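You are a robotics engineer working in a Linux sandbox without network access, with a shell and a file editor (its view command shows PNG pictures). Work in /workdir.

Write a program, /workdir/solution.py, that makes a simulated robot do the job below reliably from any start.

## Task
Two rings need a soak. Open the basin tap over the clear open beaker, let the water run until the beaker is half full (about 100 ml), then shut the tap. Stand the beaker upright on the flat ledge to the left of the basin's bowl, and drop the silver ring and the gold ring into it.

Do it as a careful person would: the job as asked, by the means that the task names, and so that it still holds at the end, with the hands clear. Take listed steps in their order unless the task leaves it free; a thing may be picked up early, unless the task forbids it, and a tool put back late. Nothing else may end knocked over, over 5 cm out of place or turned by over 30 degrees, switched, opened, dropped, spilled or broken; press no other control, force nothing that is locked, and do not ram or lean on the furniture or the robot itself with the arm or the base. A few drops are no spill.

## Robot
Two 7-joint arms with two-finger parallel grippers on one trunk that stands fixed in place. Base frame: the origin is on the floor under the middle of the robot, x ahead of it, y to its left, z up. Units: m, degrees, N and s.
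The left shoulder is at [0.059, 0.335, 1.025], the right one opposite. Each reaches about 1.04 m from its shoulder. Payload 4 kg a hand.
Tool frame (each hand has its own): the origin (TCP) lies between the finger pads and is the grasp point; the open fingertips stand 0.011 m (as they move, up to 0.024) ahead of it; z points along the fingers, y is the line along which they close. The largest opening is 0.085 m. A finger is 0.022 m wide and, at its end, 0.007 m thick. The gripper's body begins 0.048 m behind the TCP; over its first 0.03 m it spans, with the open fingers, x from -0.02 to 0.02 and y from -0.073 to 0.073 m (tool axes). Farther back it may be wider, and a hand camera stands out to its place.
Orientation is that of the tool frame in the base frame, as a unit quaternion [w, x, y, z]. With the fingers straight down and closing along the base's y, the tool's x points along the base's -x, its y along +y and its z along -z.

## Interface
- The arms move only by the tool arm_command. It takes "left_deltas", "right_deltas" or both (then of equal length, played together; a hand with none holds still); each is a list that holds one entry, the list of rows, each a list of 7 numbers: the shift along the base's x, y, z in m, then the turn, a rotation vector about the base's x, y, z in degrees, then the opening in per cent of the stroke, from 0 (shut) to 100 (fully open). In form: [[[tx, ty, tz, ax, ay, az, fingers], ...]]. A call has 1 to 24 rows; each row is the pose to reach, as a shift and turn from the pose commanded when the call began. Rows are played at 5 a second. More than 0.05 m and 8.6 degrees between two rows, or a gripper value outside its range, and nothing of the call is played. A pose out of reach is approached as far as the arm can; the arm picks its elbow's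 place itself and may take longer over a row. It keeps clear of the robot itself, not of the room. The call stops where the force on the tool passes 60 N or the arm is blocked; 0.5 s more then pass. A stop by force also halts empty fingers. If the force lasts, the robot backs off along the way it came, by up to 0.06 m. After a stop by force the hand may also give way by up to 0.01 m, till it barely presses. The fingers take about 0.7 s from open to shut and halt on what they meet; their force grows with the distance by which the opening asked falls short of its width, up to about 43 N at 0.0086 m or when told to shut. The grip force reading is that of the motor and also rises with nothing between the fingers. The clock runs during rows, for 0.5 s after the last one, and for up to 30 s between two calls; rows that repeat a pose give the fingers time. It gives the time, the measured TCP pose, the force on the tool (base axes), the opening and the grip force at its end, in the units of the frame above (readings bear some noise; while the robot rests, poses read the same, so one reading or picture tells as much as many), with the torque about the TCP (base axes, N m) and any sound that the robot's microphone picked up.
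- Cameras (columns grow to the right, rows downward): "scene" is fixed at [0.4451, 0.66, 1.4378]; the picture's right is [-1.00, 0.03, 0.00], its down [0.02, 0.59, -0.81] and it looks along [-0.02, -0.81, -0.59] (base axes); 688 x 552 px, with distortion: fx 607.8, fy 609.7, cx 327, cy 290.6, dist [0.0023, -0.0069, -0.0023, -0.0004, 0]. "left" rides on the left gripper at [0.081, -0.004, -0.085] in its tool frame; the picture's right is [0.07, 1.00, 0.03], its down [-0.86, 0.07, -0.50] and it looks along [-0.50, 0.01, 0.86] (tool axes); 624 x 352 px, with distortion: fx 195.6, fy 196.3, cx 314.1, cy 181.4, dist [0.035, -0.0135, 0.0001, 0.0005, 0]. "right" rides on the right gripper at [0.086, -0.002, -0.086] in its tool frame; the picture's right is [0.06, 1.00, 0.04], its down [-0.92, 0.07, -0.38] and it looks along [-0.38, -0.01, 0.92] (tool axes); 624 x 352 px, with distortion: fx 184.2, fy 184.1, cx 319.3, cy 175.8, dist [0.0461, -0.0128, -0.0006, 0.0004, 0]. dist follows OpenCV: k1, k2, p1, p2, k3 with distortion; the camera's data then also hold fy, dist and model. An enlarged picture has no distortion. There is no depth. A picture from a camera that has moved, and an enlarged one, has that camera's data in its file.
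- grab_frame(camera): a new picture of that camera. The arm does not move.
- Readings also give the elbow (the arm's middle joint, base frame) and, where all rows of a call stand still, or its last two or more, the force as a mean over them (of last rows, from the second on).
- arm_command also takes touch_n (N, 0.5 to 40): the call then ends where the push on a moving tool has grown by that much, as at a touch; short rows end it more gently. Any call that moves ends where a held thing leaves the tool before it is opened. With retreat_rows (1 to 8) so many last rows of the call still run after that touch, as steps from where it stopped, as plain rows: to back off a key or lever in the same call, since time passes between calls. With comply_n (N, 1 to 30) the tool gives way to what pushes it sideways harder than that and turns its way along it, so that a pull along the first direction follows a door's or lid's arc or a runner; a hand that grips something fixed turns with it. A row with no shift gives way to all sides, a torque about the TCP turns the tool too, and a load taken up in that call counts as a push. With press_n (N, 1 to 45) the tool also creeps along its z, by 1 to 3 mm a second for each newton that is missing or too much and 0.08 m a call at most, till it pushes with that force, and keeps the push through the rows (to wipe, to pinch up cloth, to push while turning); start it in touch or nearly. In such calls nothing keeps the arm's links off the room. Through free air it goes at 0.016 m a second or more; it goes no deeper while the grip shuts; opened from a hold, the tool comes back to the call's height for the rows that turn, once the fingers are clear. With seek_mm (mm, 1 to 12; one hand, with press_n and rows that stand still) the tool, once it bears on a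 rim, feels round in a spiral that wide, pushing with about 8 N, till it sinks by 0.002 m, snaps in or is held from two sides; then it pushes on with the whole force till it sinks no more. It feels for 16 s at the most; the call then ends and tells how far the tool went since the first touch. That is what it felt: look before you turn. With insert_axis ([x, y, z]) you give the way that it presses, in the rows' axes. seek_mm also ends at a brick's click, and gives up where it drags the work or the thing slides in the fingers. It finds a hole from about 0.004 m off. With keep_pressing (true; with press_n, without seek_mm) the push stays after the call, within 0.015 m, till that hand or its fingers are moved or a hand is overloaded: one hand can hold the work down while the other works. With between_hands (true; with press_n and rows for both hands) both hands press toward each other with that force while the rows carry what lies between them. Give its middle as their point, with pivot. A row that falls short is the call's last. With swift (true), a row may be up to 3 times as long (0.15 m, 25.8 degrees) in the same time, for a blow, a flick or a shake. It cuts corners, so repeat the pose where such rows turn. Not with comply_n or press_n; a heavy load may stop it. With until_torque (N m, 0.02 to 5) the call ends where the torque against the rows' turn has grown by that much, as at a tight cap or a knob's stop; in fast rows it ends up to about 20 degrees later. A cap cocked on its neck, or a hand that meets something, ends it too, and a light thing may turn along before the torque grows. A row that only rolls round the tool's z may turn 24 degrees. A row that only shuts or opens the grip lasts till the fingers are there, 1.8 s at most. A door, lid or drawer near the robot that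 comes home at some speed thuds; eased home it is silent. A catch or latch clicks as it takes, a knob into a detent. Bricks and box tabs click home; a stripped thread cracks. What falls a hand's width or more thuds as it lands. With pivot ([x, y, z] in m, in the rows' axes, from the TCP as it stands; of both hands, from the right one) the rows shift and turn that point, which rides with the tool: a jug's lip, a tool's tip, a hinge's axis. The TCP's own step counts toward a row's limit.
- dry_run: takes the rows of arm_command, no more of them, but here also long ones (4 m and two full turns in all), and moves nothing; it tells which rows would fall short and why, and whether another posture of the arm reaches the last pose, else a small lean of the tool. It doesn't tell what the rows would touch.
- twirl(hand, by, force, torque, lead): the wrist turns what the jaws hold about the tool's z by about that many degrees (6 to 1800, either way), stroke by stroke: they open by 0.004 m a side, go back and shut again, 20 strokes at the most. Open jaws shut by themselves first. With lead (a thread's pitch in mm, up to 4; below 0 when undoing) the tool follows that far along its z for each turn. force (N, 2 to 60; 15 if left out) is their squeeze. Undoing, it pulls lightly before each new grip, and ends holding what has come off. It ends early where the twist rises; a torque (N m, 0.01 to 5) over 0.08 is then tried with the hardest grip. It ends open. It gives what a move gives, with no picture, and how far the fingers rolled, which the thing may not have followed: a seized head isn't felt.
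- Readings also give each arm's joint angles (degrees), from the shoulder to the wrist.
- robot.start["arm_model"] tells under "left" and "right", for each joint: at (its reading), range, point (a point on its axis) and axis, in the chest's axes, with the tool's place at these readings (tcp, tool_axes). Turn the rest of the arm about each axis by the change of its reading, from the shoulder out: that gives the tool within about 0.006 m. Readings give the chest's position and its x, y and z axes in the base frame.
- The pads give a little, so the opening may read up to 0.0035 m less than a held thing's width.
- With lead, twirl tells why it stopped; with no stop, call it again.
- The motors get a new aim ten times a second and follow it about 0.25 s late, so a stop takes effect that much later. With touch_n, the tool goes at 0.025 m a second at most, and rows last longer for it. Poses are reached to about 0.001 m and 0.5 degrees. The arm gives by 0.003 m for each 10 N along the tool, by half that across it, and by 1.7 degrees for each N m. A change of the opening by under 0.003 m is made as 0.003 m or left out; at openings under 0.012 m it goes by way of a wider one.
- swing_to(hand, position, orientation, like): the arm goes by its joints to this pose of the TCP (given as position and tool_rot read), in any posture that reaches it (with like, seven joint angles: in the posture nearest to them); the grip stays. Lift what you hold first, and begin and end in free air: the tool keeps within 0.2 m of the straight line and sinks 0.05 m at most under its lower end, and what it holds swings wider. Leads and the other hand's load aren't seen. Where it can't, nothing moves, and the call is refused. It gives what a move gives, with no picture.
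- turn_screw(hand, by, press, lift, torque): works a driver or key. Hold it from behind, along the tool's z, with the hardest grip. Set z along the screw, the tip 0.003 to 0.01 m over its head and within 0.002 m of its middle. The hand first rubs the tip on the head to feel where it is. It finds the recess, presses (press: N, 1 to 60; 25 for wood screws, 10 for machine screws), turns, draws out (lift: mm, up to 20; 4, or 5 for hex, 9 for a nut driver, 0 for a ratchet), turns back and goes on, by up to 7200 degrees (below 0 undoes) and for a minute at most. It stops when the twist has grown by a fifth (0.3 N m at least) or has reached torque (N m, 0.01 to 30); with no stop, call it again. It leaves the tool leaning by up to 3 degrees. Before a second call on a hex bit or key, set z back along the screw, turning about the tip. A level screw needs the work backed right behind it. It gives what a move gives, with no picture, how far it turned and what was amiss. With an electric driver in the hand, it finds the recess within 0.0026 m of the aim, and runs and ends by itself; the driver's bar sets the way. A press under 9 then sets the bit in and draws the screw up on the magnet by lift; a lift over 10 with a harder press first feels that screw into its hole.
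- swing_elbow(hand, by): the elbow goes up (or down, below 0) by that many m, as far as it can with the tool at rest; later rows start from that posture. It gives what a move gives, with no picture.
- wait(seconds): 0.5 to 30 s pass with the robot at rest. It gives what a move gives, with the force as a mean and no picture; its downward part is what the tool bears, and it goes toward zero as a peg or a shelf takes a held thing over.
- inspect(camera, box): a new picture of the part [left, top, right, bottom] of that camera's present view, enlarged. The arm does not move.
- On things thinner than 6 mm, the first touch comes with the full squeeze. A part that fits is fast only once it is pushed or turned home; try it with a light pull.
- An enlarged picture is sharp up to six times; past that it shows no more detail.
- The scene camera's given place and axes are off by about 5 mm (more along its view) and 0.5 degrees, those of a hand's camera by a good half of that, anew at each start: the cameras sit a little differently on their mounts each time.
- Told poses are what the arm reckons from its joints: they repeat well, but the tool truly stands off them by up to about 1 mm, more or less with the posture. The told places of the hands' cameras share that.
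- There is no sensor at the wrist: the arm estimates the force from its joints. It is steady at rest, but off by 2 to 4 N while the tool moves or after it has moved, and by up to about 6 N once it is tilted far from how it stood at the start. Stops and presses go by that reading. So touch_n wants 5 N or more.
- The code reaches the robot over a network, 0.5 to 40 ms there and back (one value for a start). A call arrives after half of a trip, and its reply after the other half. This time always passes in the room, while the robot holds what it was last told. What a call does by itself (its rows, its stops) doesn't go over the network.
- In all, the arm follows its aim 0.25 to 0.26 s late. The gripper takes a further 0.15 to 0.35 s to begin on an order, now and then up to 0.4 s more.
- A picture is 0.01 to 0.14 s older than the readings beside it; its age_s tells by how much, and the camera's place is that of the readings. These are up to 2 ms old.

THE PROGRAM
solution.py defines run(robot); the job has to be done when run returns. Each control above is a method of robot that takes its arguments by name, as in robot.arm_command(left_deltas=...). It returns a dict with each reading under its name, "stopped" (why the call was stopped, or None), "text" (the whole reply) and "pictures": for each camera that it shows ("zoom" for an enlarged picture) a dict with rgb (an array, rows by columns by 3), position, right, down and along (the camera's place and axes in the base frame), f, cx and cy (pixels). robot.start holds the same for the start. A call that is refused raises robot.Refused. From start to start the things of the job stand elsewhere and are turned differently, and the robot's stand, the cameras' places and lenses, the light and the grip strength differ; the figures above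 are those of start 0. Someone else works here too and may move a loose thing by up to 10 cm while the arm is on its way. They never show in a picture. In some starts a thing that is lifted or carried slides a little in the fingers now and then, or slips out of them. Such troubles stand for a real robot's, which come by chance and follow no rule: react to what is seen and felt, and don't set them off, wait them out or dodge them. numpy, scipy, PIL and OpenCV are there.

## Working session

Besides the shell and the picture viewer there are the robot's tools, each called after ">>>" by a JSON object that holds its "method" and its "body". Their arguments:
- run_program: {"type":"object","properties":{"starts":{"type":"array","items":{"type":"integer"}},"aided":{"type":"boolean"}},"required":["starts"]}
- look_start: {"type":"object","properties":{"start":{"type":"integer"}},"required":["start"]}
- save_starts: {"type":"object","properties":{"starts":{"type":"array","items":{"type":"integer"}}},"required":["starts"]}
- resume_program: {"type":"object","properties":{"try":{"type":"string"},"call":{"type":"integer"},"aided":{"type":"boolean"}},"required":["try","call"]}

Start 0 reads:
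time_s: 0.0
left_position: [0.4107, 0.207, 1.1325]
left_tool_rot: [0.001, 0.0, 1.0, -0.001]
left_ft_force: [0.0, 0.0, 0.0]
left_ft_torque: [0.0, 0.0, 0.0]
left_gripper_width: 0.0852
left_grasp_force: 0.0
left_joint angles: [-13.9, 11.1, -41.3, 81.1, 7.3, 90.4, 153.2]
left_elbow: [0.1329, 0.3551, 1.4391]
right_position: [0.4393, -0.137, 1.1389]
right_tool_rot: [0.0, 0.0, 1.0, 0.0]
right_ft_force: [0.0, 0.0, 0.0]
right_ft_torque: [0.0, 0.0, 0.0]
right_gripper_width: 0.0852
right_grasp_force: 0.2
right_joint angles: [7.0, 17.7, -29.5, 70.6, 8.7, 93.8, 145.3]
right_elbow: [0.1851, -0.3212, 1.427]
chest position: [0.0002, 0.0001, 1.0248]
chest axes: [[1.0, -0.0002, 0.0], [0.0002, 1.0, 0.0], [0.0, 0.0, 1.0]]
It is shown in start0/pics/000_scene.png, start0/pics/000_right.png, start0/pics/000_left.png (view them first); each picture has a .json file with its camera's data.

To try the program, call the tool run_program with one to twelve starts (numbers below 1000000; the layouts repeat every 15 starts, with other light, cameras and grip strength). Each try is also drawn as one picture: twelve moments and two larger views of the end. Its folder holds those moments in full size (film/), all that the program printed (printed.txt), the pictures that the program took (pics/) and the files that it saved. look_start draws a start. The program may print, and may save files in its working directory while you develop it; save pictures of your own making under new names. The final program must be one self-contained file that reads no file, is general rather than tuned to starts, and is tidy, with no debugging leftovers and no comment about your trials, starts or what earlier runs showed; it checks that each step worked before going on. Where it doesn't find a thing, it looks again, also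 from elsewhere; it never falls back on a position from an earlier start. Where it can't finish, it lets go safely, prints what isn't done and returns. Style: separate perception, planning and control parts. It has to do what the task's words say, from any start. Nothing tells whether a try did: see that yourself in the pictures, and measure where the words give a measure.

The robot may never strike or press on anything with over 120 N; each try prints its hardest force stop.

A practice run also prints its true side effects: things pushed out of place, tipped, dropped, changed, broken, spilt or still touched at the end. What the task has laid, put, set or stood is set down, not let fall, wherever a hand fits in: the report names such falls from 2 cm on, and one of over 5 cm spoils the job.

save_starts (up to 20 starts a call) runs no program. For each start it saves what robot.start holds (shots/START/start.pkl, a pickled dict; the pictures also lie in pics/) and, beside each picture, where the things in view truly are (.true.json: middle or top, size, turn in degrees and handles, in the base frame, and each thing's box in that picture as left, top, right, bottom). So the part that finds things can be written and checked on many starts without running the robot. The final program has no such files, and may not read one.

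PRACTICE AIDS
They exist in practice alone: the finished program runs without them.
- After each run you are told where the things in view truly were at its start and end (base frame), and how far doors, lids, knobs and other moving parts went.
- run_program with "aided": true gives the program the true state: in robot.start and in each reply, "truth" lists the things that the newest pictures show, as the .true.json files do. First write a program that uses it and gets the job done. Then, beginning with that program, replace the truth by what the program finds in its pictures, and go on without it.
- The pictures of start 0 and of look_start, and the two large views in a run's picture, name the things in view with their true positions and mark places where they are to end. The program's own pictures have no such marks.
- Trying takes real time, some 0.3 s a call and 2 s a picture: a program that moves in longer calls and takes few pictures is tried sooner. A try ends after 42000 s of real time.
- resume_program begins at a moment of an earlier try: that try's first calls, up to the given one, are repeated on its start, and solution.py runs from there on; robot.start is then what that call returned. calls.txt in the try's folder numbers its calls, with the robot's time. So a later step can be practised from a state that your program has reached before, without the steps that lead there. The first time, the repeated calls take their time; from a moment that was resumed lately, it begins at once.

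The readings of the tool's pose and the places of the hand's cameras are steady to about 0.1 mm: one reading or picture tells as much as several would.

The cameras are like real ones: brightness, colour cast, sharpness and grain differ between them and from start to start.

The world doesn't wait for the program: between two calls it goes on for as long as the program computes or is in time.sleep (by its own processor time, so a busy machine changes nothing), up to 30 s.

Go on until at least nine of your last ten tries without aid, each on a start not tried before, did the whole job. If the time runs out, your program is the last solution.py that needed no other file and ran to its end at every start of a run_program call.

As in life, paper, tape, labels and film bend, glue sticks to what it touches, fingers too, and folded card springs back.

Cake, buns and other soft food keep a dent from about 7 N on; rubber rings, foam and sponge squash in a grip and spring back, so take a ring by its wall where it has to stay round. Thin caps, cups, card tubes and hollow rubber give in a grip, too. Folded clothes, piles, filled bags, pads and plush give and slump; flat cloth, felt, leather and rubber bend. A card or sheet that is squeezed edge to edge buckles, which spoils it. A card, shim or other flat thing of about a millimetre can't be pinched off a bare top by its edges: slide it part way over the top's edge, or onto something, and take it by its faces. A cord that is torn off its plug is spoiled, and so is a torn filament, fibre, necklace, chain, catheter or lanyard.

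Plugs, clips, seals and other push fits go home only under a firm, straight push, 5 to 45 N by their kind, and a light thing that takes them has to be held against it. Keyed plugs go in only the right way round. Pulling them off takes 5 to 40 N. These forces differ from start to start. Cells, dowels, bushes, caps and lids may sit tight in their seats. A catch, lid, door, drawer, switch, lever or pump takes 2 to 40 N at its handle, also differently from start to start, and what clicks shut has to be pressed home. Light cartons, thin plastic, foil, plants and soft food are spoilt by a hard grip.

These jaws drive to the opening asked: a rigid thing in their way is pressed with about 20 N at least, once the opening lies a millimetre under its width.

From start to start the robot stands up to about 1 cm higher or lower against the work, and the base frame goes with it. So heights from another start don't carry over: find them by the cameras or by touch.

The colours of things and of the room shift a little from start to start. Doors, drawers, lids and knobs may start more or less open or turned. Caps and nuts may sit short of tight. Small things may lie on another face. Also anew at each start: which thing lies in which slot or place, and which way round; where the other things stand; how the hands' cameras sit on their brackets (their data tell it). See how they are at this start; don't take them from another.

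```bash
cd /workdir && ls -laR . | head -50 && cat start0/pics/*.json
```

```text
.:
total 16
drwxr-xr-x  4 agent agent 4096 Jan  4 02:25 .
drwxr-xr-x 22 root  root  4096 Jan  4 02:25 ..
drwxr-xr-x  2 agent agent 4096 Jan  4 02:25 pics
drwxr-xr-x  3 agent agent 4096 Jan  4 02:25 start0

./pics:
total 8
drwxr-xr-x 2 agent agent 4096 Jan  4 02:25 .
drwxr-xr-x 4 agent agent 4096 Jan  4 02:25 ..

./start0:
total 12
drwxr-xr-x 3 agent agent 4096 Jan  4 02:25 .
drwxr-xr-x 4 agent agent 4096 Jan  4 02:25 ..
drwxr-xr-x 2 agent agent 4096 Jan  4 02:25 pics

./start0/pics:
total 1224
drwxr-xr-x 2 agent agent   4096 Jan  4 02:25 .
drwxr-xr-x 3 agent agent   4096 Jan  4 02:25 ..
-rw-r--r-- 1 agent agent    274 Jan  1  1970 000_left.json
-rw-r--r-- 1 agent agent 331456 Jan  1  1970 000_left.png
-rw-r--r-- 1 agent agent    279 Jan  1  1970 000_right.json
-rw-r--r-- 1 agent agent 321892 Jan  1  1970 000_right.png
-rw-r--r-- 1 agent agent    276 Jan  1  1970 000_scene.json
-rw-r--r-- 1 agent agent 574628 Jan  1  1970 000_scene.png
{"position": [0.3298, 0.2034, 1.2184], "right": [-0.0673, 0.9973, -0.0289], "down": [0.861, 0.0727, 0.5035], "along": [0.5042, 0.009, -0.8635], "f": 195.6, "cx": 314.1, "cy": 181.4, "fy": 196.3, "dist": [0.035, -0.0135, 0.0001, 0.0005, 0], "model": "radial", "age_s": 0.114}{"position": [0.3532, -0.1382, 1.2256], "right": [-0.0563, 0.9977, -0.0364], "down": [0.9218, 0.0659, 0.3821], "along": [0.3836, -0.012, -0.9234], "f": 184.2, "cx": 319.3, "cy": 175.8, "fy": 184.1, "dist": [0.0461, -0.0128, -0.0006, 0.0004, 0], "model": "radial", "age_s": 0.113}{"position": [0.4451, 0.66, 1.4378], "right": [-0.9996, 0.0265, 0.0], "down": [0.0156, 0.5874, -0.8092], "along": [-0.0214, -0.8089, -0.5876], "f": 607.8, "cx": 327.0, "cy": 290.6, "fy": 609.7, "dist": [0.0023, -0.0069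, -0.0023, -0.0004, 0], "model": "radial", "age_s": 0.105}
```

View /workdir/start0/pics/000_scene.png

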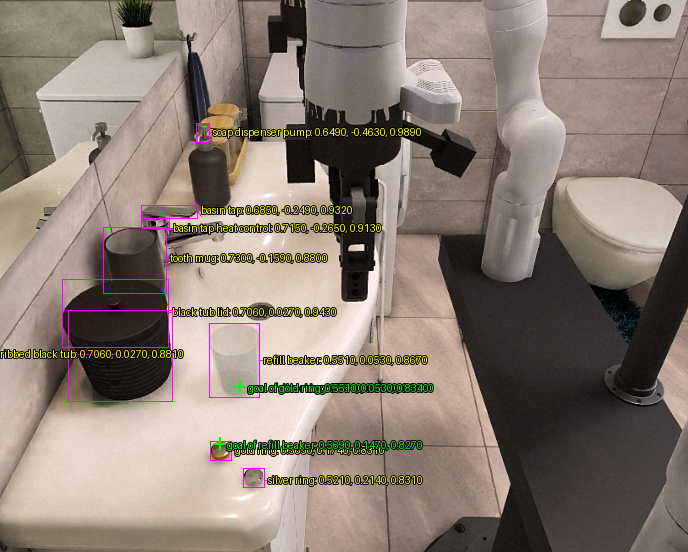

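View /workdir/start0/pics/000_left.png

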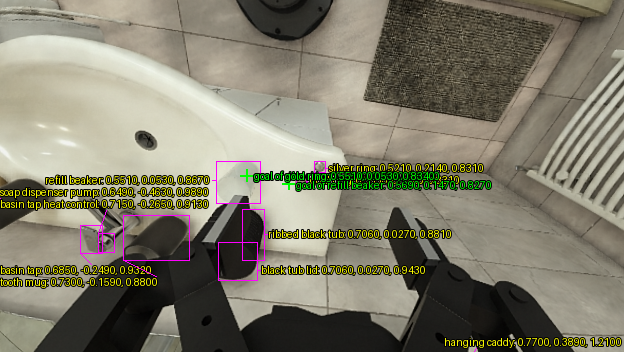

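View /workdir/start0/pics/000_right.png

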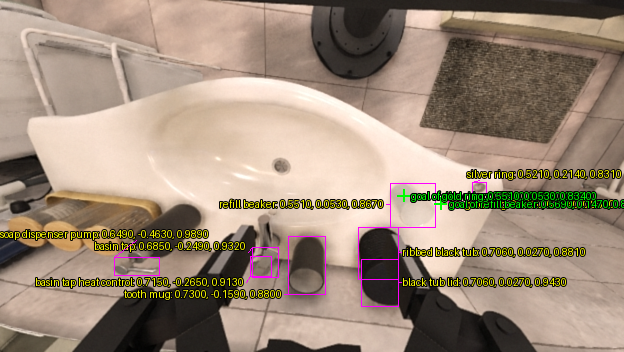

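>>> {"method": "save_starts", "body": {"starts": [0,1,2,3,4,5,6,7,8,9,10,11,12,13,14,15,16,17,18,19]}}

```text
shots/0: start.pkl, pics/000_scene.true.json, pics/000_right.true.json, pics/000_left.true.json
shots/1: start.pkl, pics/000_scene.true.json, pics/000_right.true.json, pics/000_left.true.json
shots/2: start.pkl, pics/000_scene.true.json, pics/000_right.true.json, pics/000_left.true.json
shots/3: start.pkl, pics/000_scene.true.json, pics/000_right.true.json, pics/000_left.true.json
shots/4: start.pkl, pics/000_scene.true.json, pics/000_right.true.json, pics/000_left.true.json
shots/5: start.pkl, pics/000_scene.true.json, pics/000_right.true.json, pics/000_left.true.json
shots/6: start.pkl, pics/000_scene.true.json, pics/000_right.true.json, pics/000_left.true.json
shots/7: start.pkl, pics/000_scene.true.json, pics/000_right.true.json, pics/000_left.true.json
shots/8: start.pkl, pics/000_scene.true.json, pics/000_right.true.json, pics/000_left.true.json
shots/9: start.pkl, pics/000_scene.true.json, pics/000_right.true.json, pics/000_left.true.json
shots/10: start.pkl, pics/000_scene.true.json, pics/000_right.true.json, pics/000_left.true.json
shots/11: start.pkl, pics/000_scene.true.json, pics/000_right.true.json, pics/000_left.true.json
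shots/12: start.pkl, pics/000_scene.true.json, pics/000_right.true.json, pics/000_left.true.json
shots/13: start.pkl, pics/000_scene.true.json, pics/000_right.true.json, pics/000_left.true.json
shots/14: start.pkl, pics/000_scene.true.json, pics/000_right.true.json, pics/000_left.true.json
shots/15: start.pkl, pics/000_scene.true.json, pics/000_right.true.json, pics/000_left.true.json
shots/16: start.pkl, pics/000_scene.true.json, pics/000_right.true.json, pics/000_left.true.json
shots/17: start.pkl, pics/000_scene.true.json, pics/000_right.true.json, pics/000_left.true.json
shots/18: start.pkl, pics/000_scene.true.json, pics/000_right.true.json, pics/000_left.true.json
shots/19: start.pkl, pics/000_scene.true.json, pics/000_right.true.json, pics/000_left.true.json
```

```bash
cd /workdir && ls shots/0 shots/0/pics && for c in scene left right; do cat shots/0/pics/000_$c.true.json; echo; done; python3 -c "
import pickle
d=pickle.load(open('shots/0/start.pkl','rb'))
for k,v in d.items():
    if k!='pictures': print(k,v)
for k,v in d['pictures'].items():
    print(k,{a:(b if a!='rgb' else b.shape) for a,b in v.items()})
"; nproc; free -g; python3 -V; pip list 2>/dev/null
```

```text
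shots/0:
pics
start.pkl

shots/0/pics:
000_left.json
000_left.png
000_left.true.json
000_right.json
000_right.png
000_right.true.json
000_scene.json
000_scene.png
000_scene.true.json
{"time_s": 0.0, "things": [{"name": "refill beaker", "centre": [0.551, 0.053, 0.867], "size": [0.066, 0.063, 0.08], "yaw": 6.0, "tilt": 0, "foot_top_z": [0.827, 0.907], "box": [209, 323, 259, 397]}, {"name": "basin left ledge", "top": [0.569, 0.147, 0.827], "size": [0.2, 0.13], "yaw": -94.0}, {"name": "silver ring", "centre": [0.521, 0.214, 0.831], "size": [0.023, 0.023, 0.008], "yaw": -87.0, "tilt": 0, "foot_top_z": [0.827, 0.835], "box": [243, 468, 264, 487]}, {"name": "gold ring", "centre": [0.565, 0.174, 0.831], "size": [0.024, 0.024, 0.008], "yaw": -87.0, "tilt": 0, "foot_top_z": [0.827, 0.835], "box": [210, 441, 231, 460]}, {"name": "basin tap", "centre": [0.685, -0.249, 0.932], "handles": [[0.653, -0.233, 0.938]], "moves": "turns", "axis": [0.46, 0.89, 0.0], "pivot": [0.726, -0.271, 0.925], "now": -0.0, "shut_open": [0.0, 28.0], "box": [141, 205, 197, 218]}, {"name": "black tub lid", "centre": [0.706, 0.027, 0.943], "size": [0.134, 0.134, 0.025], "yaw": -94.0, "tilt": 0, "foot_top_z": [0.93, 0.955], "handles": [[0.706, 0.027, 0.953]], "box": [62, 279, 168, 347]}, {"name": "basin tap heat control", "centre": [0.715, -0.265, 0.913], "handles": [[0.715, -0.265, 0.913]], "moves": "turns", "axis": [0.0, 0.0, 1.0], "pivot": [0.715, -0.265, 0.904], "now": -24.0, "shut_open": [-45.0, 45.0], "box": [141, 213, 169, 228]}, {"name": "tooth mug", "centre": [0.73, -0.159, 0.88], "size": [0.084, 0.084, 0.105], "yaw": -111.0, "tilt": 0, "foot_top_z": [0.827, 0.932], "box": [103, 227, 166, 293]}, {"name": "hanging caddy", "centre": [0.77, 0.389, 1.21], "size": [0.252, 0.098, 0.26], "yaw": -94.0, "tilt":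 8, "foot_top_z": [1.075, 1.346]}, {"name": "ribbed black tub", "centre": [0.706, 0.027, 0.881], "size": [0.128, 0.122, 0.108], "yaw": -94.0, "tilt": 0, "foot_top_z": [0.827, 0.935], "box": [68, 310, 172, 401]}, {"name": "soap dispenser pump", "centre": [0.649, -0.463, 0.989], "handles": [[0.648, -0.475, 0.995]], "moves": "slides", "axis": [0.0, 0.0, -1.0], "now": -0.0, "shut_open": [0.0, 0.013], "box": [196, 123, 209, 142]}]}
{"time_s": 0.0, "things": [{"name": "refill beaker", "centre": [0.551, 0.053, 0.867], "size": [0.066, 0.063, 0.08], "yaw": 6.0, "tilt": 0, "foot_top_z": [0.827, 0.907], "box": [216, 161, 260, 203]}, {"name": "basin left ledge", "top": [0.569, 0.147, 0.827], "size": [0.2, 0.13], "yaw": -94.0}, {"name": "silver ring", "centre": [0.521, 0.214, 0.831], "size": [0.023, 0.023, 0.008], "yaw": -87.0, "tilt": 0, "foot_top_z": [0.827, 0.835], "box": [314, 161, 325, 172]}, {"name": "gold ring", "centre": [0.565, 0.174, 0.831], "size": [0.024, 0.024, 0.008], "yaw": -87.0, "tilt": 0, "foot_top_z": [0.827, 0.835], "box": [296, 177, 306, 188]}, {"name": "basin tap", "centre": [0.685, -0.249, 0.932], "handles": [[0.653, -0.233, 0.938]], "moves": "turns", "axis": [0.46, 0.89, 0.0], "pivot": [0.726, -0.271, 0.925], "now": -0.0, "shut_open": [0.0, 28.0], "box": [80, 225, 102, 253]}, {"name": "black tub lid", "centre": [0.706, 0.027, 0.943], "size": [0.134, 0.134, 0.025], "yaw": -94.0, "tilt": 0, "foot_top_z": [0.93, 0.955], "handles": [[0.706, 0.027, 0.953]], "box": [218, 242, 257, 280]}, {"name": "basin tap heat control", "centre": [0.715, -0.265, 0.913], "handles": [[0.715, -0.265, 0.913]], "moves": "turns", "axis": [0.0, 0.0, 1.0], "pivot": [0.715, -0.265, 0.904], "now": -24.0, "shut_open": [-45.0, 45.0], "box": [98, 233, 114, 252]}, {"name": "tooth mug", "centre":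 [0.73, -0.159, 0.88], "size": [0.084, 0.084, 0.105], "yaw": -111.0, "tilt": 0, "foot_top_z": [0.827, 0.932], "box": [123, 215, 189, 260]}, {"name": "hanging caddy", "centre": [0.77, 0.389, 1.21], "size": [0.252, 0.098, 0.26], "yaw": -94.0, "tilt": 8, "foot_top_z": [1.075, 1.346], "box": [457, 375, 495, 414]}, {"name": "ribbed black tub", "centre": [0.706, 0.027, 0.881], "size": [0.128, 0.122, 0.108], "yaw": -94.0, "tilt": 0, "foot_top_z": [0.827, 0.935], "box": [242, 209, 264, 260]}, {"name": "soap dispenser pump", "centre": [0.649, -0.463, 0.989], "handles": [[0.648, -0.475, 0.995]], "moves": "slides", "axis": [0.0, 0.0, -1.0], "now": -0.0, "shut_open": [0.0, 0.013], "box": [-47, 225, -23, 244]}]}
{"time_s": 0.0, "things": [{"name": "refill beaker", "centre": [0.551, 0.053, 0.867], "size": [0.066, 0.063, 0.08], "yaw": 6.0, "tilt": 0, "foot_top_z": [0.827, 0.907], "box": [390, 183, 435, 227]}, {"name": "basin left ledge", "top": [0.569, 0.147, 0.827], "size": [0.2, 0.13], "yaw": -94.0}, {"name": "silver ring", "centre": [0.521, 0.214, 0.831], "size": [0.023, 0.023, 0.008], "yaw": -87.0, "tilt": 0, "foot_top_z": [0.827, 0.835], "box": [472, 182, 486, 193]}, {"name": "gold ring", "centre": [0.565, 0.174, 0.831], "size": [0.024, 0.024, 0.008], "yaw": -87.0, "tilt": 0, "foot_top_z": [0.827, 0.835], "box": [448, 198, 461, 208]}, {"name": "basin tap", "centre": [0.685, -0.249, 0.932], "handles": [[0.653, -0.233, 0.938]], "moves": "turns", "axis": [0.46, 0.89, 0.0], "pivot": [0.726, -0.271, 0.925], "now": -0.0, "shut_open": [0.0, 28.0], "box": [252, 247, 278, 277]}, {"name": "black tub lid", "centre": [0.706, 0.027, 0.943], "size": [0.134, 0.134, 0.025], "yaw": -94.0, "tilt": 0, "foot_top_z": [0.93, 0.955], "handles": [[0.706, 0.027, 0.953]], "box": [361, 259, 398, 306]}, {"name":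 "basin tap heat control", "centre": [0.715, -0.265, 0.913], "handles": [[0.715, -0.265, 0.913]], "moves": "turns", "axis": [0.0, 0.0, 1.0], "pivot": [0.715, -0.265, 0.904], "now": -24.0, "shut_open": [-45.0, 45.0], "box": [250, 256, 271, 276]}, {"name": "tooth mug", "centre": [0.73, -0.159, 0.88], "size": [0.084, 0.084, 0.105], "yaw": -111.0, "tilt": 0, "foot_top_z": [0.827, 0.932], "box": [288, 236, 325, 294]}, {"name": "hanging caddy", "centre": [0.77, 0.389, 1.21], "size": [0.252, 0.098, 0.26], "yaw": -94.0, "tilt": 8, "foot_top_z": [1.075, 1.346]}, {"name": "ribbed black tub", "centre": [0.706, 0.027, 0.881], "size": [0.128, 0.122, 0.108], "yaw": -94.0, "tilt": 0, "foot_top_z": [0.827, 0.935], "box": [358, 227, 398, 279]}, {"name": "soap dispenser pump", "centre": [0.649, -0.463, 0.989], "handles": [[0.648, -0.475, 0.995]], "moves": "slides", "axis": [0.0, 0.0, -1.0], "now": -0.0, "shut_open": [0.0, 0.013], "box": [114, 257, 159, 275]}]}
stopped None
text time_s: 0.0
left_position: [0.4107, 0.207, 1.1325]
left_tool_rot: [0.001, 0.0, 1.0, -0.001]
left_ft_force: [0.0, 0.0, 0.0]
left_ft_torque: [0.0, 0.0, 0.0]
left_gripper_width: 0.0852
left_grasp_force: 0.0
left_joint angles: [-13.9, 11.1, -41.3, 81.1, 7.3, 90.4, 153.2]
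left_elbow: [0.1329, 0.3551, 1.4391]
right_position: [0.4393, -0.137, 1.1389]
right_tool_rot: [0.0, 0.0, 1.0, 0.0]
right_ft_force: [0.0, 0.0, 0.0]
right_ft_torque: [0.0, 0.0, 0.0]
right_gripper_width: 0.0852
right_grasp_force: 0.2
right_joint angles: [7.0, 17.7, -29.5, 70.6, 8.7, 93.8, 145.3]
right_elbow: [0.1851, -0.3212, 1.427]
chest position: [0.0002, 0.0001, 1.0248]
chest axes: [[1.0, -0.0002, 0.0], [0.0002, 1.0, 0.0], [0.0, 0.0, 1.0]]
time_s 0.0
left_position [0.4107, 0.207, 1.1325]
left_tool_rot [0.001, 0.0, 1.0, -0.001]
left_ft_force [0.0, 0.0, 0.0]
left_ft_torque [0.0, 0.0, 0.0]
left_gripper_width 0.0852
left_grasp_force 0.0
left_joint angles [-13.9, 11.1, -41.3, 81.1, 7.3, 90.4, 153.2]
left_elbow [0.1329, 0.3551, 1.4391]
right_position [0.4393, -0.137, 1.1389]
right_tool_rot [0.0, 0.0, 1.0, 0.0]
right_ft_force [0.0, 0.0, 0.0]
right_ft_torque [0.0, 0.0, 0.0]
right_gripper_width 0.0852
right_grasp_force 0.2
right_joint angles [7.0, 17.7, -29.5, 70.6, 8.7, 93.8, 145.3]
right_elbow [0.1851, -0.3212, 1.427]
chest position [0.0002, 0.0001, 1.0248]
chest axes [[1.0, -0.0002, 0.0], [0.0002, 1.0, 0.0], [0.0, 0.0, 1.0]]
arm_model {'left': {'at': [-13.9, 11.08, -41.34, 81.11, 7.28, 90.44, 153.16], 'range': [[-175.0, 175.0], [-126.0, 126.0], [-175.0, 175.0], [2.0, 145.0], [-175.0, 175.0], [-117.0, 117.0], [-175.0, 175.0]], 'point': [[0.06, 0.33, -0.1284], [0.0587, 0.3352, 0.0], [0.0964, 0.3511, 0.2065], [0.1328, 0.3552, 0.4137], [0.3159, 0.2555, 0.4164], [0.4104, 0.2075, 0.4174], [0.4105, 0.2072, 0.2499]], 'axis': [[0.0, 0.0, -1.0], [-0.2403, 0.9707, 0.0], [0.1865, 0.0462, 0.9814], [0.4488, 0.8846, -0.1269], [0.8923, -0.4514, 0.0091], [0.4514, 0.8923, -0.0003], [0.0012, -0.0009, -1.0]], 'slides': [False, False, False, False, False, False, False], 'tcp': [0.4107, 0.2071, 0.1079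], 'tool_axes': [[-1.0, 0.0, -0.0012], [0.0, 1.0, -0.0009], [0.0012, -0.0009, -1.0]]}, 'right': {'at': [6.96, 17.73, -29.49, 70.6, 8.65, 93.78, 145.28], 'range': [[-175.0, 175.0], [-126.0, 126.0], [-175.0, 175.0], [2.0, 145.0], [-175.0, 175.0], [-117.0, 117.0], [-175.0, 175.0]], 'point': [[0.06, -0.33, -0.1284], [0.0607, -0.3353, 0.0], [0.125, -0.3339, 0.2004], [0.1849, -0.321, 0.4017], [0.3523, -0.1975, 0.4165], [0.4391, -0.1372, 0.4236], [0.4391, -0.137, 0.2561]], 'axis': [[0.0, 0.0, 1.0], [-0.1211, 0.9926, 0.0], [-0.3022, -0.0369, -0.9525], [-0.5709, 0.8072, 0.1499], [-0.8204, -0.5679, -0.0664], [-0.5691, 0.8223, -0.0002], [-0.0005, -0.0001, 1.0]], 'slides': [False, False, False, False, False, False, False], 'tcp': [0.4392, -0.137, 0.1141], 'tool_axes': [[-1.0, 0.0006, -0.0005], [0.0006, 1.0, 0.0001], [0.0005, 0.0001, -1.0]]}}
scene {'position': array([0.4451, 0.66  , 1.4378]), 'right': array([-0.9996,  0.0265,  0.    ]), 'down': array([ 0.0156,  0.5874, -0.8092]), 'along': array([-0.0214, -0.8089, -0.5876]), 'f': 607.8, 'cx': 327.0, 'cy': 290.6, 'fy': 609.7, 'dist': array([ 0.0023, -0.0069, -0.0023, -0.0004,  0.    ]), 'model': 'radial', 'age_s': 0.105, 'rgb': (552, 688, 3)}
right {'position': array([ 0.3532, -0.1382,  1.2256]), 'right': array([-0.0563,  0.9977, -0.0364]), 'down': array([0.9218, 0.0659, 0.3821]), 'along': array([ 0.3836, -0.012 , -0.9234]), 'f': 184.2, 'cx': 319.3, 'cy': 175.8, 'fy': 184.1, 'dist': array([ 0.0461, -0.0128, -0.0006,  0.0004,  0.    ]), 'model': 'radial', 'age_s': 0.113, 'rgb': (352, 624, 3)}
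left {'position': array([0.3298, 0.2034, 1.2184]), 'right': array([-0.0673,  0.9973, -0.0289]), 'down': array([0.861 , 0.0727, 0.5035]), 'along': array([ 0.5042,  0.009 , -0.8635]), 'f': 195.6, 'cx': 314.1, 'cy': 181.4, 'fy': 196.3, 'dist': array([ 0.035 , -0.0135,  0.0001,  0.0005,  0.    ]), 'model': 'radial', 'age_s': 0.114, 'rgb': (352, 624, 3)}
2
               total        used        free      shared  buff/cache   available
Mem:               3           0           3           0           0           3
Swap:              0           0           0
Python 3.13.15
```

```bash
cd /workdir && mkdir -p dev && cat > dev/summ.py <<'E'
import json,pickle,sys
import numpy as np
def truth(s):
    T={}
    for c in ['scene','left','right']:
        for t in json.load(open(f'shots/{s}/pics/000_{c}.true.json'))['things']:
            T.setdefault(t['name'],t)
    return T
if __name__=='__main__':
  names=set()
  for s in range(20): names|=set(truth(s))
  for n in sorted(names):
    print(n)
    for s in range(20):
        t=truth(s).get(n)
        if t: print('  ',s,{k:v for k,v in t.items() if k not in('name','box','moves','shut_open')})
E
python3 dev/summ.py > dev/summ.txt; grep -v '^ ' dev/summ.txt; awk '/^[a-z]/{p=($0 ~ /basin|beaker|ring/)} p' dev/summ.txt | tr -d "'" | sed 's/centre/c/; s/foot_top_z/z/'
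```

```text
basin left ledge
basin plug
basin tap
basin tap heat control
black tub lid
gold ring
hanging caddy
refill beaker
ribbed black tub
silver ring
soap dispenser
soap dispenser pump
tooth mug
basin left ledge
   0 {top: [0.569, 0.147, 0.827], size: [0.2, 0.13], yaw: -94.0}
   1 {top: [0.592, 0.215, 0.839], size: [0.2, 0.13], yaw: -85.0}
   2 {top: [0.549, 0.197, 0.836], size: [0.2, 0.13], yaw: -83.0}
   3 {top: [0.489, 0.267, 0.824], size: [0.2, 0.13], yaw: -85.0}
   4 {top: [0.577, 0.248, 0.829], size: [0.2, 0.13], yaw: -86.0}
   5 {top: [0.622, 0.111, 0.825], size: [0.2, 0.13], yaw: -95.0}
   6 {top: [0.597, 0.11, 0.827], size: [0.2, 0.13], yaw: -94.0}
   7 {top: [0.572, 0.12, 0.825], size: [0.2, 0.13], yaw: -93.0}
   8 {top: [0.585, 0.191, 0.834], size: [0.2, 0.13], yaw: -90.0}
   9 {top: [0.523, 0.198, 0.821], size: [0.2, 0.13], yaw: -84.0}
   10 {top: [0.583, 0.163, 0.836], size: [0.2, 0.13], yaw: -94.0}
   11 {top: [0.592, 0.147, 0.835], size: [0.2, 0.13], yaw: -97.0}
   12 {top: [0.581, 0.233, 0.82], size: [0.2, 0.13], yaw: -86.0}
   13 {top: [0.616, 0.092, 0.835], size: [0.2, 0.13], yaw: -96.0}
   14 {top: [0.544, 0.222, 0.821], size: [0.2, 0.13], yaw: -84.0}
   15 {top: [0.569, 0.147, 0.827], size: [0.2, 0.13], yaw: -94.0}
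   16 {top: [0.592, 0.215, 0.839], size: [0.2, 0.13], yaw: -85.0}
   17 {top: [0.549, 0.197, 0.836], size: [0.2, 0.13], yaw: -83.0}
   18 {top: [0.489, 0.267, 0.824], size: [0.2, 0.13], yaw: -85.0}
   19 {top: [0.577, 0.248, 0.829], size: [0.2, 0.13], yaw: -86.0}
basin plug
   12 {c: [0.769, -0.214, 0.831], size: [0.042, 0.042, 0.022], yaw: -95.0, tilt: 0, z: [0.82, 0.842], handles: [[0.769, -0.214, 0.839]]}
   18 {c: [0.682, -0.197, 0.835], size: [0.042, 0.042, 0.022], yaw: -85.0, tilt: 0, z: [0.824, 0.846], handles: [[0.682, -0.197, 0.843]]}
   19 {c: [0.754, -0.214, 0.84], size: [0.042, 0.042, 0.022], yaw: -132.0, tilt: 0, z: [0.829, 0.851], handles: [[0.754, -0.214, 0.848]]}
basin tap
   0 {c: [0.685, -0.249, 0.932], handles: [[0.653, -0.233, 0.938]], axis: [0.46, 0.89, 0.0], pivot: [0.726, -0.271, 0.925], now: -0.0}
   2 {c: [0.735, -0.172, 0.941], handles: [[0.701, -0.161, 0.947]], axis: [0.29, 0.96, 0.0], pivot: [0.78, -0.185, 0.934], now: -0.0}
   3 {c: [0.665, -0.106, 0.929], handles: [[0.631, -0.095, 0.935]], axis: [0.32, 0.95, 0.0], pivot: [0.709, -0.121, 0.922], now: -0.0}
   4 {c: [0.742, -0.13, 0.934], handles: [[0.708, -0.118, 0.94]], axis: [0.35, 0.94, 0.0], pivot: [0.785, -0.146, 0.927], now: -0.0}
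   6 {c: [0.708, -0.287, 0.932], handles: [[0.676, -0.27, 0.938]], axis: [0.47, 0.88, 0.0], pivot: [0.749, -0.309, 0.925], now: -0.0}
   7 {c: [0.69, -0.275, 0.93], handles: [[0.658, -0.259, 0.936]], axis: [0.46, 0.89, 0.0], pivot: [0.731, -0.297, 0.923], now: -0.0}
   9 {c: [0.705, -0.173, 0.926], handles: [[0.671, -0.162, 0.932]], axis: [0.31, 0.95, 0.0], pivot: [0.749, -0.187, 0.919], now: -0.0}
   10 {c: [0.699, -0.233, 0.941], handles: [[0.668, -0.216, 0.947]], axis: [0.46, 0.89, 0.0], pivot: [0.74, -0.254, 0.934], now: -0.0}
   11 {c: [0.688, -0.255, 0.94], handles: [[0.657, -0.236, 0.946]], axis: [0.51, 0.86, 0.0], pivot: [0.728, -0.278, 0.933], now: -0.0}
   12 {c: [0.751, -0.143, 0.925], handles: [[0.717, -0.131, 0.931]], axis: [0.34, 0.94, 0.0], pivot: [0.794, -0.159, 0.918], now: -0.0}
   14 {c: [0.723, -0.15, 0.926], handles: [[0.689, -0.139, 0.932]], axis: [0.31, 0.95, 0.0], pivot: [0.767, -0.165, 0.919], now: -0.0}
   15 {c: [0.685, -0.249, 0.932], handles: [[0.653, -0.233, 0.938]], axis: [0.46, 0.89, 0.0], pivot: [0.726, -0.271, 0.925], now: -0.0}
   17 {c: [0.735, -0.172, 0.941], handles: [[0.701, -0.161, 0.947]], axis: [0.29, 0.96, 0.0], pivot: [0.78, -0.185, 0.934], now: -0.0}
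   18 {c: [0.665, -0.106, 0.929], handles: [[0.631, -0.095, 0.935]], axis: [0.32, 0.95, 0.0], pivot: [0.709, -0.121, 0.922], now: -0.0}
   19 {c: [0.742, -0.13, 0.934], handles: [[0.708, -0.118, 0.94]], axis: [0.35, 0.94, 0.0], pivot: [0.785, -0.146, 0.927], now: -0.0}
basin tap heat control
   0 {c: [0.715, -0.265, 0.913], handles: [[0.715, -0.265, 0.913]], axis: [0.0, 0.0, 1.0], pivot: [0.715, -0.265, 0.904], now: -24.0}
   3 {c: [0.698, -0.117, 0.91], handles: [[0.698, -0.117, 0.91]], axis: [0.0, 0.0, 1.0], pivot: [0.698, -0.117, 0.901], now: -24.0}
   6 {c: [0.738, -0.303, 0.913], handles: [[0.738, -0.303, 0.913]], axis: [0.0, 0.0, 1.0], pivot: [0.738, -0.303, 0.904], now: -24.0}
   7 {c: [0.721, -0.291, 0.911], handles: [[0.721, -0.291, 0.911]], axis: [0.0, 0.0, 1.0], pivot: [0.721, -0.291, 0.902], now: -24.0}
   12 {c: [0.783, -0.154, 0.906], handles: [[0.783, -0.154, 0.906]], axis: [0.0, 0.0, 1.0], pivot: [0.783, -0.154, 0.897], now: -24.0}
   17 {c: [0.768, -0.182, 0.922], handles: [[0.768, -0.182, 0.922]], axis: [0.0, 0.0, 1.0], pivot: [0.768, -0.182, 0.913], now: -24.0}
   18 {c: [0.698, -0.117, 0.91], handles: [[0.698, -0.117, 0.91]], axis: [0.0, 0.0, 1.0], pivot: [0.698, -0.117, 0.901], now: -24.0}
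   19 {c: [0.774, -0.142, 0.915], handles: [[0.774, -0.142, 0.915]], axis: [0.0, 0.0, 1.0], pivot: [0.774, -0.142, 0.906], now: -24.0}
gold ring
   0 {c: [0.565, 0.174, 0.831], size: [0.024, 0.024, 0.008], yaw: -87.0, tilt: 0, z: [0.827, 0.835]}
   1 {c: [0.638, 0.291, 0.843], size: [0.024, 0.024, 0.008], yaw: -79.0, tilt: 0, z: [0.839, 0.847]}
   2 {c: [0.594, 0.285, 0.84], size: [0.024, 0.024, 0.008], yaw: -93.0, tilt: 0, z: [0.836, 0.844]}
   3 {c: [0.536, 0.281, 0.828], size: [0.024, 0.024, 0.008], yaw: -139.0, tilt: 0, z: [0.824, 0.832]}
   4 {c: [0.65, 0.287, 0.833], size: [0.024, 0.024, 0.008], yaw: 57.0, tilt: 0, z: [0.829, 0.837]}
   5 {c: [0.684, 0.183, 0.829], size: [0.024, 0.024, 0.008], yaw: -144.0, tilt: 0, z: [0.825, 0.833]}
   6 {c: [0.609, 0.195, 0.831], size: [0.024, 0.024, 0.008], yaw: -86.0, tilt: 0, z: [0.827, 0.835]}
   7 {c: [0.552, 0.154, 0.829], size: [0.024, 0.024, 0.008], yaw: 65.0, tilt: 0, z: [0.825, 0.833]}
   8 {c: [0.576, 0.298, 0.838], size: [0.024, 0.024, 0.008], yaw: 11.0, tilt: 0, z: [0.834, 0.842]}
   9 {c: [0.526, 0.248, 0.825], size: [0.024, 0.024, 0.008], yaw: -135.0, tilt: 0, z: [0.821, 0.829]}
   10 {c: [0.635, 0.263, 0.84], size: [0.024, 0.024, 0.008], yaw: 41.0, tilt: 0, z: [0.836, 0.844]}
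   11 {c: [0.648, 0.222, 0.839], size: [0.024, 0.024, 0.008], yaw: -72.0, tilt: 0, z: [0.835, 0.843]}
   12 {c: [0.65, 0.279, 0.824], size: [0.024, 0.024, 0.008], yaw: -41.0, tilt: 0, z: [0.82, 0.828]}
   13 {c: [0.63, 0.189, 0.839], size: [0.024, 0.024, 0.008], yaw: -117.0, tilt: 0, z: [0.835, 0.843]}
   14 {c: [0.565, 0.282, 0.825], size: [0.024, 0.024, 0.008], yaw: 66.0, tilt: 0, z: [0.821, 0.829]}
   15 {c: [0.565, 0.174, 0.831], size: [0.024, 0.024, 0.008], yaw: -87.0, tilt: 0, z: [0.827, 0.835]}
   16 {c: [0.638, 0.291, 0.843], size: [0.024, 0.024, 0.008], yaw: -79.0, tilt: 0, z: [0.839, 0.847]}
   17 {c: [0.594, 0.285, 0.84], size: [0.024, 0.024, 0.008], yaw: -93.0, tilt: 0, z: [0.836, 0.844]}
   18 {c: [0.536, 0.281, 0.828], size: [0.024, 0.024, 0.008], yaw: -139.0, tilt: 0, z: [0.824, 0.832]}
   19 {c: [0.65, 0.287, 0.833], size: [0.024, 0.024, 0.008], yaw: 57.0, tilt: 0, z: [0.829, 0.837]}
refill beaker
   0 {c: [0.551, 0.053, 0.867], size: [0.066, 0.063, 0.08], yaw: 6.0, tilt: 0, z: [0.827, 0.907]}
   1 {c: [0.592, 0.13, 0.879], size: [0.066, 0.063, 0.08], yaw: 11.0, tilt: 0, z: [0.839, 0.919]}
   2 {c: [0.591, 0.173, 0.876], size: [0.066, 0.063, 0.08], yaw: 178.0, tilt: 0, z: [0.836, 0.916]}
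   3 {c: [0.547, 0.175, 0.864], size: [0.066, 0.063, 0.08], yaw: -72.0, tilt: 0, z: [0.824, 0.904]}
   4 {c: [0.615, 0.176, 0.869], size: [0.066, 0.063, 0.08], yaw: 51.0, tilt: 0, z: [0.829, 0.909]}
   5 {c: [0.581, 0.052, 0.865], size: [0.066, 0.063, 0.08], yaw: -150.0, tilt: 0, z: [0.825, 0.905]}
   6 {c: [0.613, 0.032, 0.867], size: [0.066, 0.063, 0.08], yaw: -58.0, tilt: 0, z: [0.827, 0.908]}
   7 {c: [0.53, 0.013, 0.865], size: [0.066, 0.063, 0.08], yaw: 119.0, tilt: 0, z: [0.825, 0.905]}
   8 {c: [0.562, 0.086, 0.874], size: [0.066, 0.063, 0.08], yaw: -171.0, tilt: 0, z: [0.834, 0.914]}
   9 {c: [0.52, 0.127, 0.861], size: [0.066, 0.063, 0.08], yaw: 21.0, tilt: 0, z: [0.821, 0.901]}
   10 {c: [0.584, 0.075, 0.876], size: [0.066, 0.063, 0.08], yaw: -148.0, tilt: 0, z: [0.836, 0.916]}
   11 {c: [0.626, 0.125, 0.875], size: [0.066, 0.063, 0.08], yaw: -104.0, tilt: 0, z: [0.835, 0.915]}
   12 {c: [0.546, 0.13, 0.86], size: [0.066, 0.063, 0.08], yaw: 75.0, tilt: 0, z: [0.82, 0.9]}
   13 {c: [0.604, -0.001, 0.875], size: [0.066, 0.063, 0.08], yaw: -64.0, tilt: 0, z: [0.835, 0.916]}
   14 {c: [0.559, 0.196, 0.861], size: [0.066, 0.063, 0.08], yaw: -146.0, tilt: 0, z: [0.821, 0.901]}
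   15 {c: [0.551, 0.053, 0.867], size: [0.066, 0.063, 0.08], yaw: 6.0, tilt: 0, z: [0.827, 0.907]}
   16 {c: [0.592, 0.13, 0.879], size: [0.066, 0.063, 0.08], yaw: 11.0, tilt: 0, z: [0.839, 0.919]}
   17 {c: [0.591, 0.173, 0.876], size: [0.066, 0.063, 0.08], yaw: 178.0, tilt: 0, z: [0.836, 0.916]}
   18 {c: [0.547, 0.175, 0.864], size: [0.066, 0.063, 0.08], yaw: -72.0, tilt: 0, z: [0.824, 0.904]}
   19 {c: [0.615, 0.176, 0.869], size: [0.066, 0.063, 0.08], yaw: 51.0, tilt: 0, z: [0.829, 0.909]}
silver ring
   0 {c: [0.521, 0.214, 0.831], size: [0.023, 0.023, 0.008], yaw: -87.0, tilt: 0, z: [0.827, 0.835]}
   1 {c: [0.555, 0.263, 0.843], size: [0.023, 0.023, 0.008], yaw: -53.0, tilt: 0, z: [0.839, 0.847]}
   2 {c: [0.494, 0.201, 0.84], size: [0.023, 0.023, 0.008], yaw: 78.0, tilt: 0, z: [0.836, 0.844]}
   3 {c: [0.456, 0.341, 0.828], size: [0.023, 0.023, 0.008], yaw: 2.0, tilt: 0, z: [0.824, 0.832]}
   4 {c: [0.555, 0.35, 0.833], size: [0.023, 0.023, 0.008], yaw: 16.0, tilt: 0, z: [0.829, 0.837]}
   5 {c: [0.558, 0.183, 0.829], size: [0.023, 0.023, 0.008], yaw: 109.0, tilt: 0, z: [0.825, 0.833]}
   6 {c: [0.53, 0.168, 0.831], size: [0.023, 0.023, 0.008], yaw: 10.0, tilt: 0, z: [0.827, 0.835]}
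   7 {c: [0.498, 0.099, 0.829], size: [0.023, 0.023, 0.008], yaw: 106.0, tilt: 0, z: [0.825, 0.833]}
   8 {c: [0.531, 0.272, 0.838], size: [0.023, 0.023, 0.008], yaw: -71.0, tilt: 0, z: [0.834, 0.842]}
   9 {c: [0.473, 0.285, 0.825], size: [0.023, 0.023, 0.008], yaw: -167.0, tilt: 0, z: [0.821, 0.829]}
   10 {c: [0.572, 0.248, 0.84], size: [0.023, 0.023, 0.008], yaw: 84.0, tilt: 0, z: [0.836, 0.844]}
   11 {c: [0.603, 0.256, 0.839], size: [0.023, 0.023, 0.008], yaw: -89.0, tilt: 0, z: [0.835, 0.843]}
   12 {c: [0.508, 0.294, 0.824], size: [0.023, 0.023, 0.008], yaw: 157.0, tilt: 0, z: [0.82, 0.828]}
   13 {c: [0.574, 0.083, 0.839], size: [0.023, 0.023, 0.008], yaw: 43.0, tilt: 0, z: [0.835, 0.843]}
   14 {c: [0.51, 0.278, 0.825], size: [0.023, 0.023, 0.008], yaw: -159.0, tilt: 0, z: [0.821, 0.829]}
   15 {c: [0.521, 0.214, 0.831], size: [0.023, 0.023, 0.008], yaw: -87.0, tilt: 0, z: [0.827, 0.835]}
   16 {c: [0.555, 0.263, 0.843], size: [0.023, 0.023, 0.008], yaw: -53.0, tilt: 0, z: [0.839, 0.847]}
   17 {c: [0.494, 0.201, 0.84], size: [0.023, 0.023, 0.008], yaw: 78.0, tilt: 0, z: [0.836, 0.844]}
   18 {c: [0.456, 0.341, 0.828], size: [0.023, 0.023, 0.008], yaw: 2.0, tilt: 0, z: [0.824, 0.832]}
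   19 {c: [0.555, 0.35, 0.833], size: [0.023, 0.023, 0.008], yaw: 16.0, tilt: 0, z: [0.829, 0.837]}
```

```bash
cd /workdir && cat > dev/mont.py <<'E'
import pickle,cv2,numpy as np
ims=[]
for s in range(6):
    d=pickle.load(open(f'shots/{s}/start.pkl','rb'))
    ims.append(d['pictures']['scene']['rgb'])
    print(s,ims[-1].shape)
for s in range(20):
    d=pickle.load(open(f'shots/{s}/start.pkl','rb'))
    p=d['pictures']['scene']
    print(s,p['position'],p['along'],p['f'],d['left_position'],d['right_position'],d['left_tool_rot'],d['pictures']['left']['f'],d['pictures']['right']['f'])
M=np.vstack([np.hstack(ims[:3]),np.hstack(ims[3:6])])
cv2.imwrite('dev/m.png',M[:,:,::-1])
E
python3 dev/mont.py; python3 -c "import cv2,scipy,numpy;print(cv2.__version__,scipy.__version__,numpy.__version__)"; python3 -c "import matplotlib"
```

```text
0 (552, 688, 3)
1 (552, 688, 3)
2 (552, 688, 3)
3 (552, 688, 3)
4 (552, 688, 3)
5 (552, 688, 3)
0 [0.4451 0.66   1.4378] [-0.0214 -0.8089 -0.5876] 607.8 [0.4107, 0.207, 1.1325] [0.4393, -0.137, 1.1389] [0.001, 0.0, 1.0, -0.001] 195.6 184.2
1 [0.516  0.6099 1.5825] [-0.0239 -0.6757 -0.7368] 590.5 [0.3254, 0.1885, 1.2037] [0.3662, -0.0856, 1.1868] [0.0, 0.0, 1.0, 0.0] 165.6 172.6
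2 [ 0.6145 -0.4082  1.6648] [-0.1184  0.553  -0.8247] 571.0 [0.3227, 0.1934, 1.2134] [0.3689, -0.0726, 1.1519] [0.0, 0.0, 1.0, 0.0] 159.1 181.3
3 [0.4054 0.6324 1.5687] [-0.0029 -0.6576 -0.7533] 555.4 [0.3017, 0.2261, 1.2218] [0.3677, -0.079, 1.1758] [0.001, 0.001, 1.0, 0.0] 189.2 166.3
4 [0.5287 1.2403 2.0195] [-0.0201 -0.7372 -0.6754] 761.8 [0.3551, 0.292, 1.1484] [0.3712, -0.0633, 1.1674] [0.001, 0.0, 1.0, 0.0] 196.3 162.2
5 [0.8812 0.5103 1.9433] [-0.3016 -0.4719 -0.8284] 746.7 [0.4093, 0.2095, 1.1528] [0.3414, -0.1578, 1.2132] [0.0, -0.001, 1.0, 0.0] 202.5 169.1
6 [0.7228 0.4567 1.5909] [-0.2866 -0.58   -0.7625] 607.6 [0.4388, 0.1374, 1.1248] [0.4184, -0.1905, 1.1311] [0.0, 0.0, 1.0, 0.0] 257.7 260.0
7 [0.6181 0.4469 1.6371] [-0.1847 -0.5726 -0.7988] 598.7 [0.3359, 0.1687, 1.1953] [0.3992, -0.2282, 1.1796] [0.0, 0.0, 1.0, 0.0] 208.0 158.0
8 [ 0.6565 -0.4749  1.6   ] [-0.1963  0.6225 -0.7576] 560.0 [0.323, 0.1926, 1.2056] [0.3684, -0.076, 1.2011] [0.0, 0.0, 1.0, 0.0] 161.5 189.1
9 [0.6454 0.8367 1.8122] [-0.1738 -0.6717 -0.7202] 761.8 [0.4457, 0.3104, 1.114] [0.3659, -0.0905, 1.1447] [0.0, 0.0, 1.0, -0.001] 164.1 195.6
10 [ 0.6409 -0.415   1.6585] [-0.1905  0.5343 -0.8236] 563.7 [0.337, 0.1671, 1.2127] [0.3594, -0.1102, 1.1804] [0.0, 0.0, 1.0, 0.0] 190.6 169.8
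11 [0.1206 0.5565 1.3973] [ 0.5313 -0.6582 -0.5334] 761.8 [0.3446, 0.1516, 1.2081] [0.3672, -0.0821, 1.1902] [-0.001, -0.001, 1.0, 0.0] 211.5 220.7
12 [0.5925 0.6679 1.5204] [ 0.     -0.7248 -0.6889] 600.1 [0.4337, 0.3273, 1.0916] [0.4381, -0.1402, 1.0922] [0.001, 0.0, 1.0, -0.001] 208.9 144.2
13 [0.7571 0.7317 1.8284] [-0.2076 -0.6589 -0.723 ] 754.2 [0.4296, 0.1642, 1.1065] [0.3339, -0.1745, 1.2207] [0.0, 0.0, 1.0, 0.0] 211.6 164.1
14 [0.5084 0.603  1.561 ] [-0.0248 -0.6692 -0.7426] 573.2 [0.3624, 0.2822, 1.1885] [0.3704, -0.065, 1.1289] [0.0, 0.0, 1.0, 0.0] 164.5 194.4
15 [0.6324 0.7449 1.8522] [-0.1524 -0.6361 -0.7564] 769.4 [0.4297, 0.1634, 1.1504] [0.3561, -0.1211, 1.1889] [0.0, 0.0, 1.0, 0.0] 154.0 159.9
16 [0.3618 1.0375 1.5769] [ 0.1271 -0.8485 -0.5137] 754.2 [0.3912, 0.2422, 1.1435] [0.3649, -0.0917, 1.1879] [0.0, 0.0, 1.0, 0.0] 164.9 190.0
17 [0.0921 0.6204 1.4064] [ 0.5317 -0.6784 -0.507 ] 677.6 [0.3315, 0.1779, 1.2195] [0.4379, -0.1397, 1.1431] [0.0, 0.0, 1.0, -0.001] 208.2 228.2
18 [ 0.3968 -0.582   1.3921] [ 0.1337  0.8277 -0.545 ] 632.6 [0.3695, 0.274, 1.1549] [0.3736, -0.0454, 1.0948] [0.0, 0.0, 1.0, 0.0] 180.4 205.1
19 [0.1151 0.5927 1.5263] [ 0.5149 -0.5388 -0.6667] 754.2 [0.4995, 0.4241, 1.1006] [0.4501, -0.0955, 1.1001] [0.001, 0.0, 1.0, -0.001] 227.8 226.3
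4.12.0 1.16.1 2.3.5Traceback (most recent call last):
  File "<string>", line 1, in <module>
    import matplotlib
ModuleNotFoundError: No module named 'matplotlib'
```

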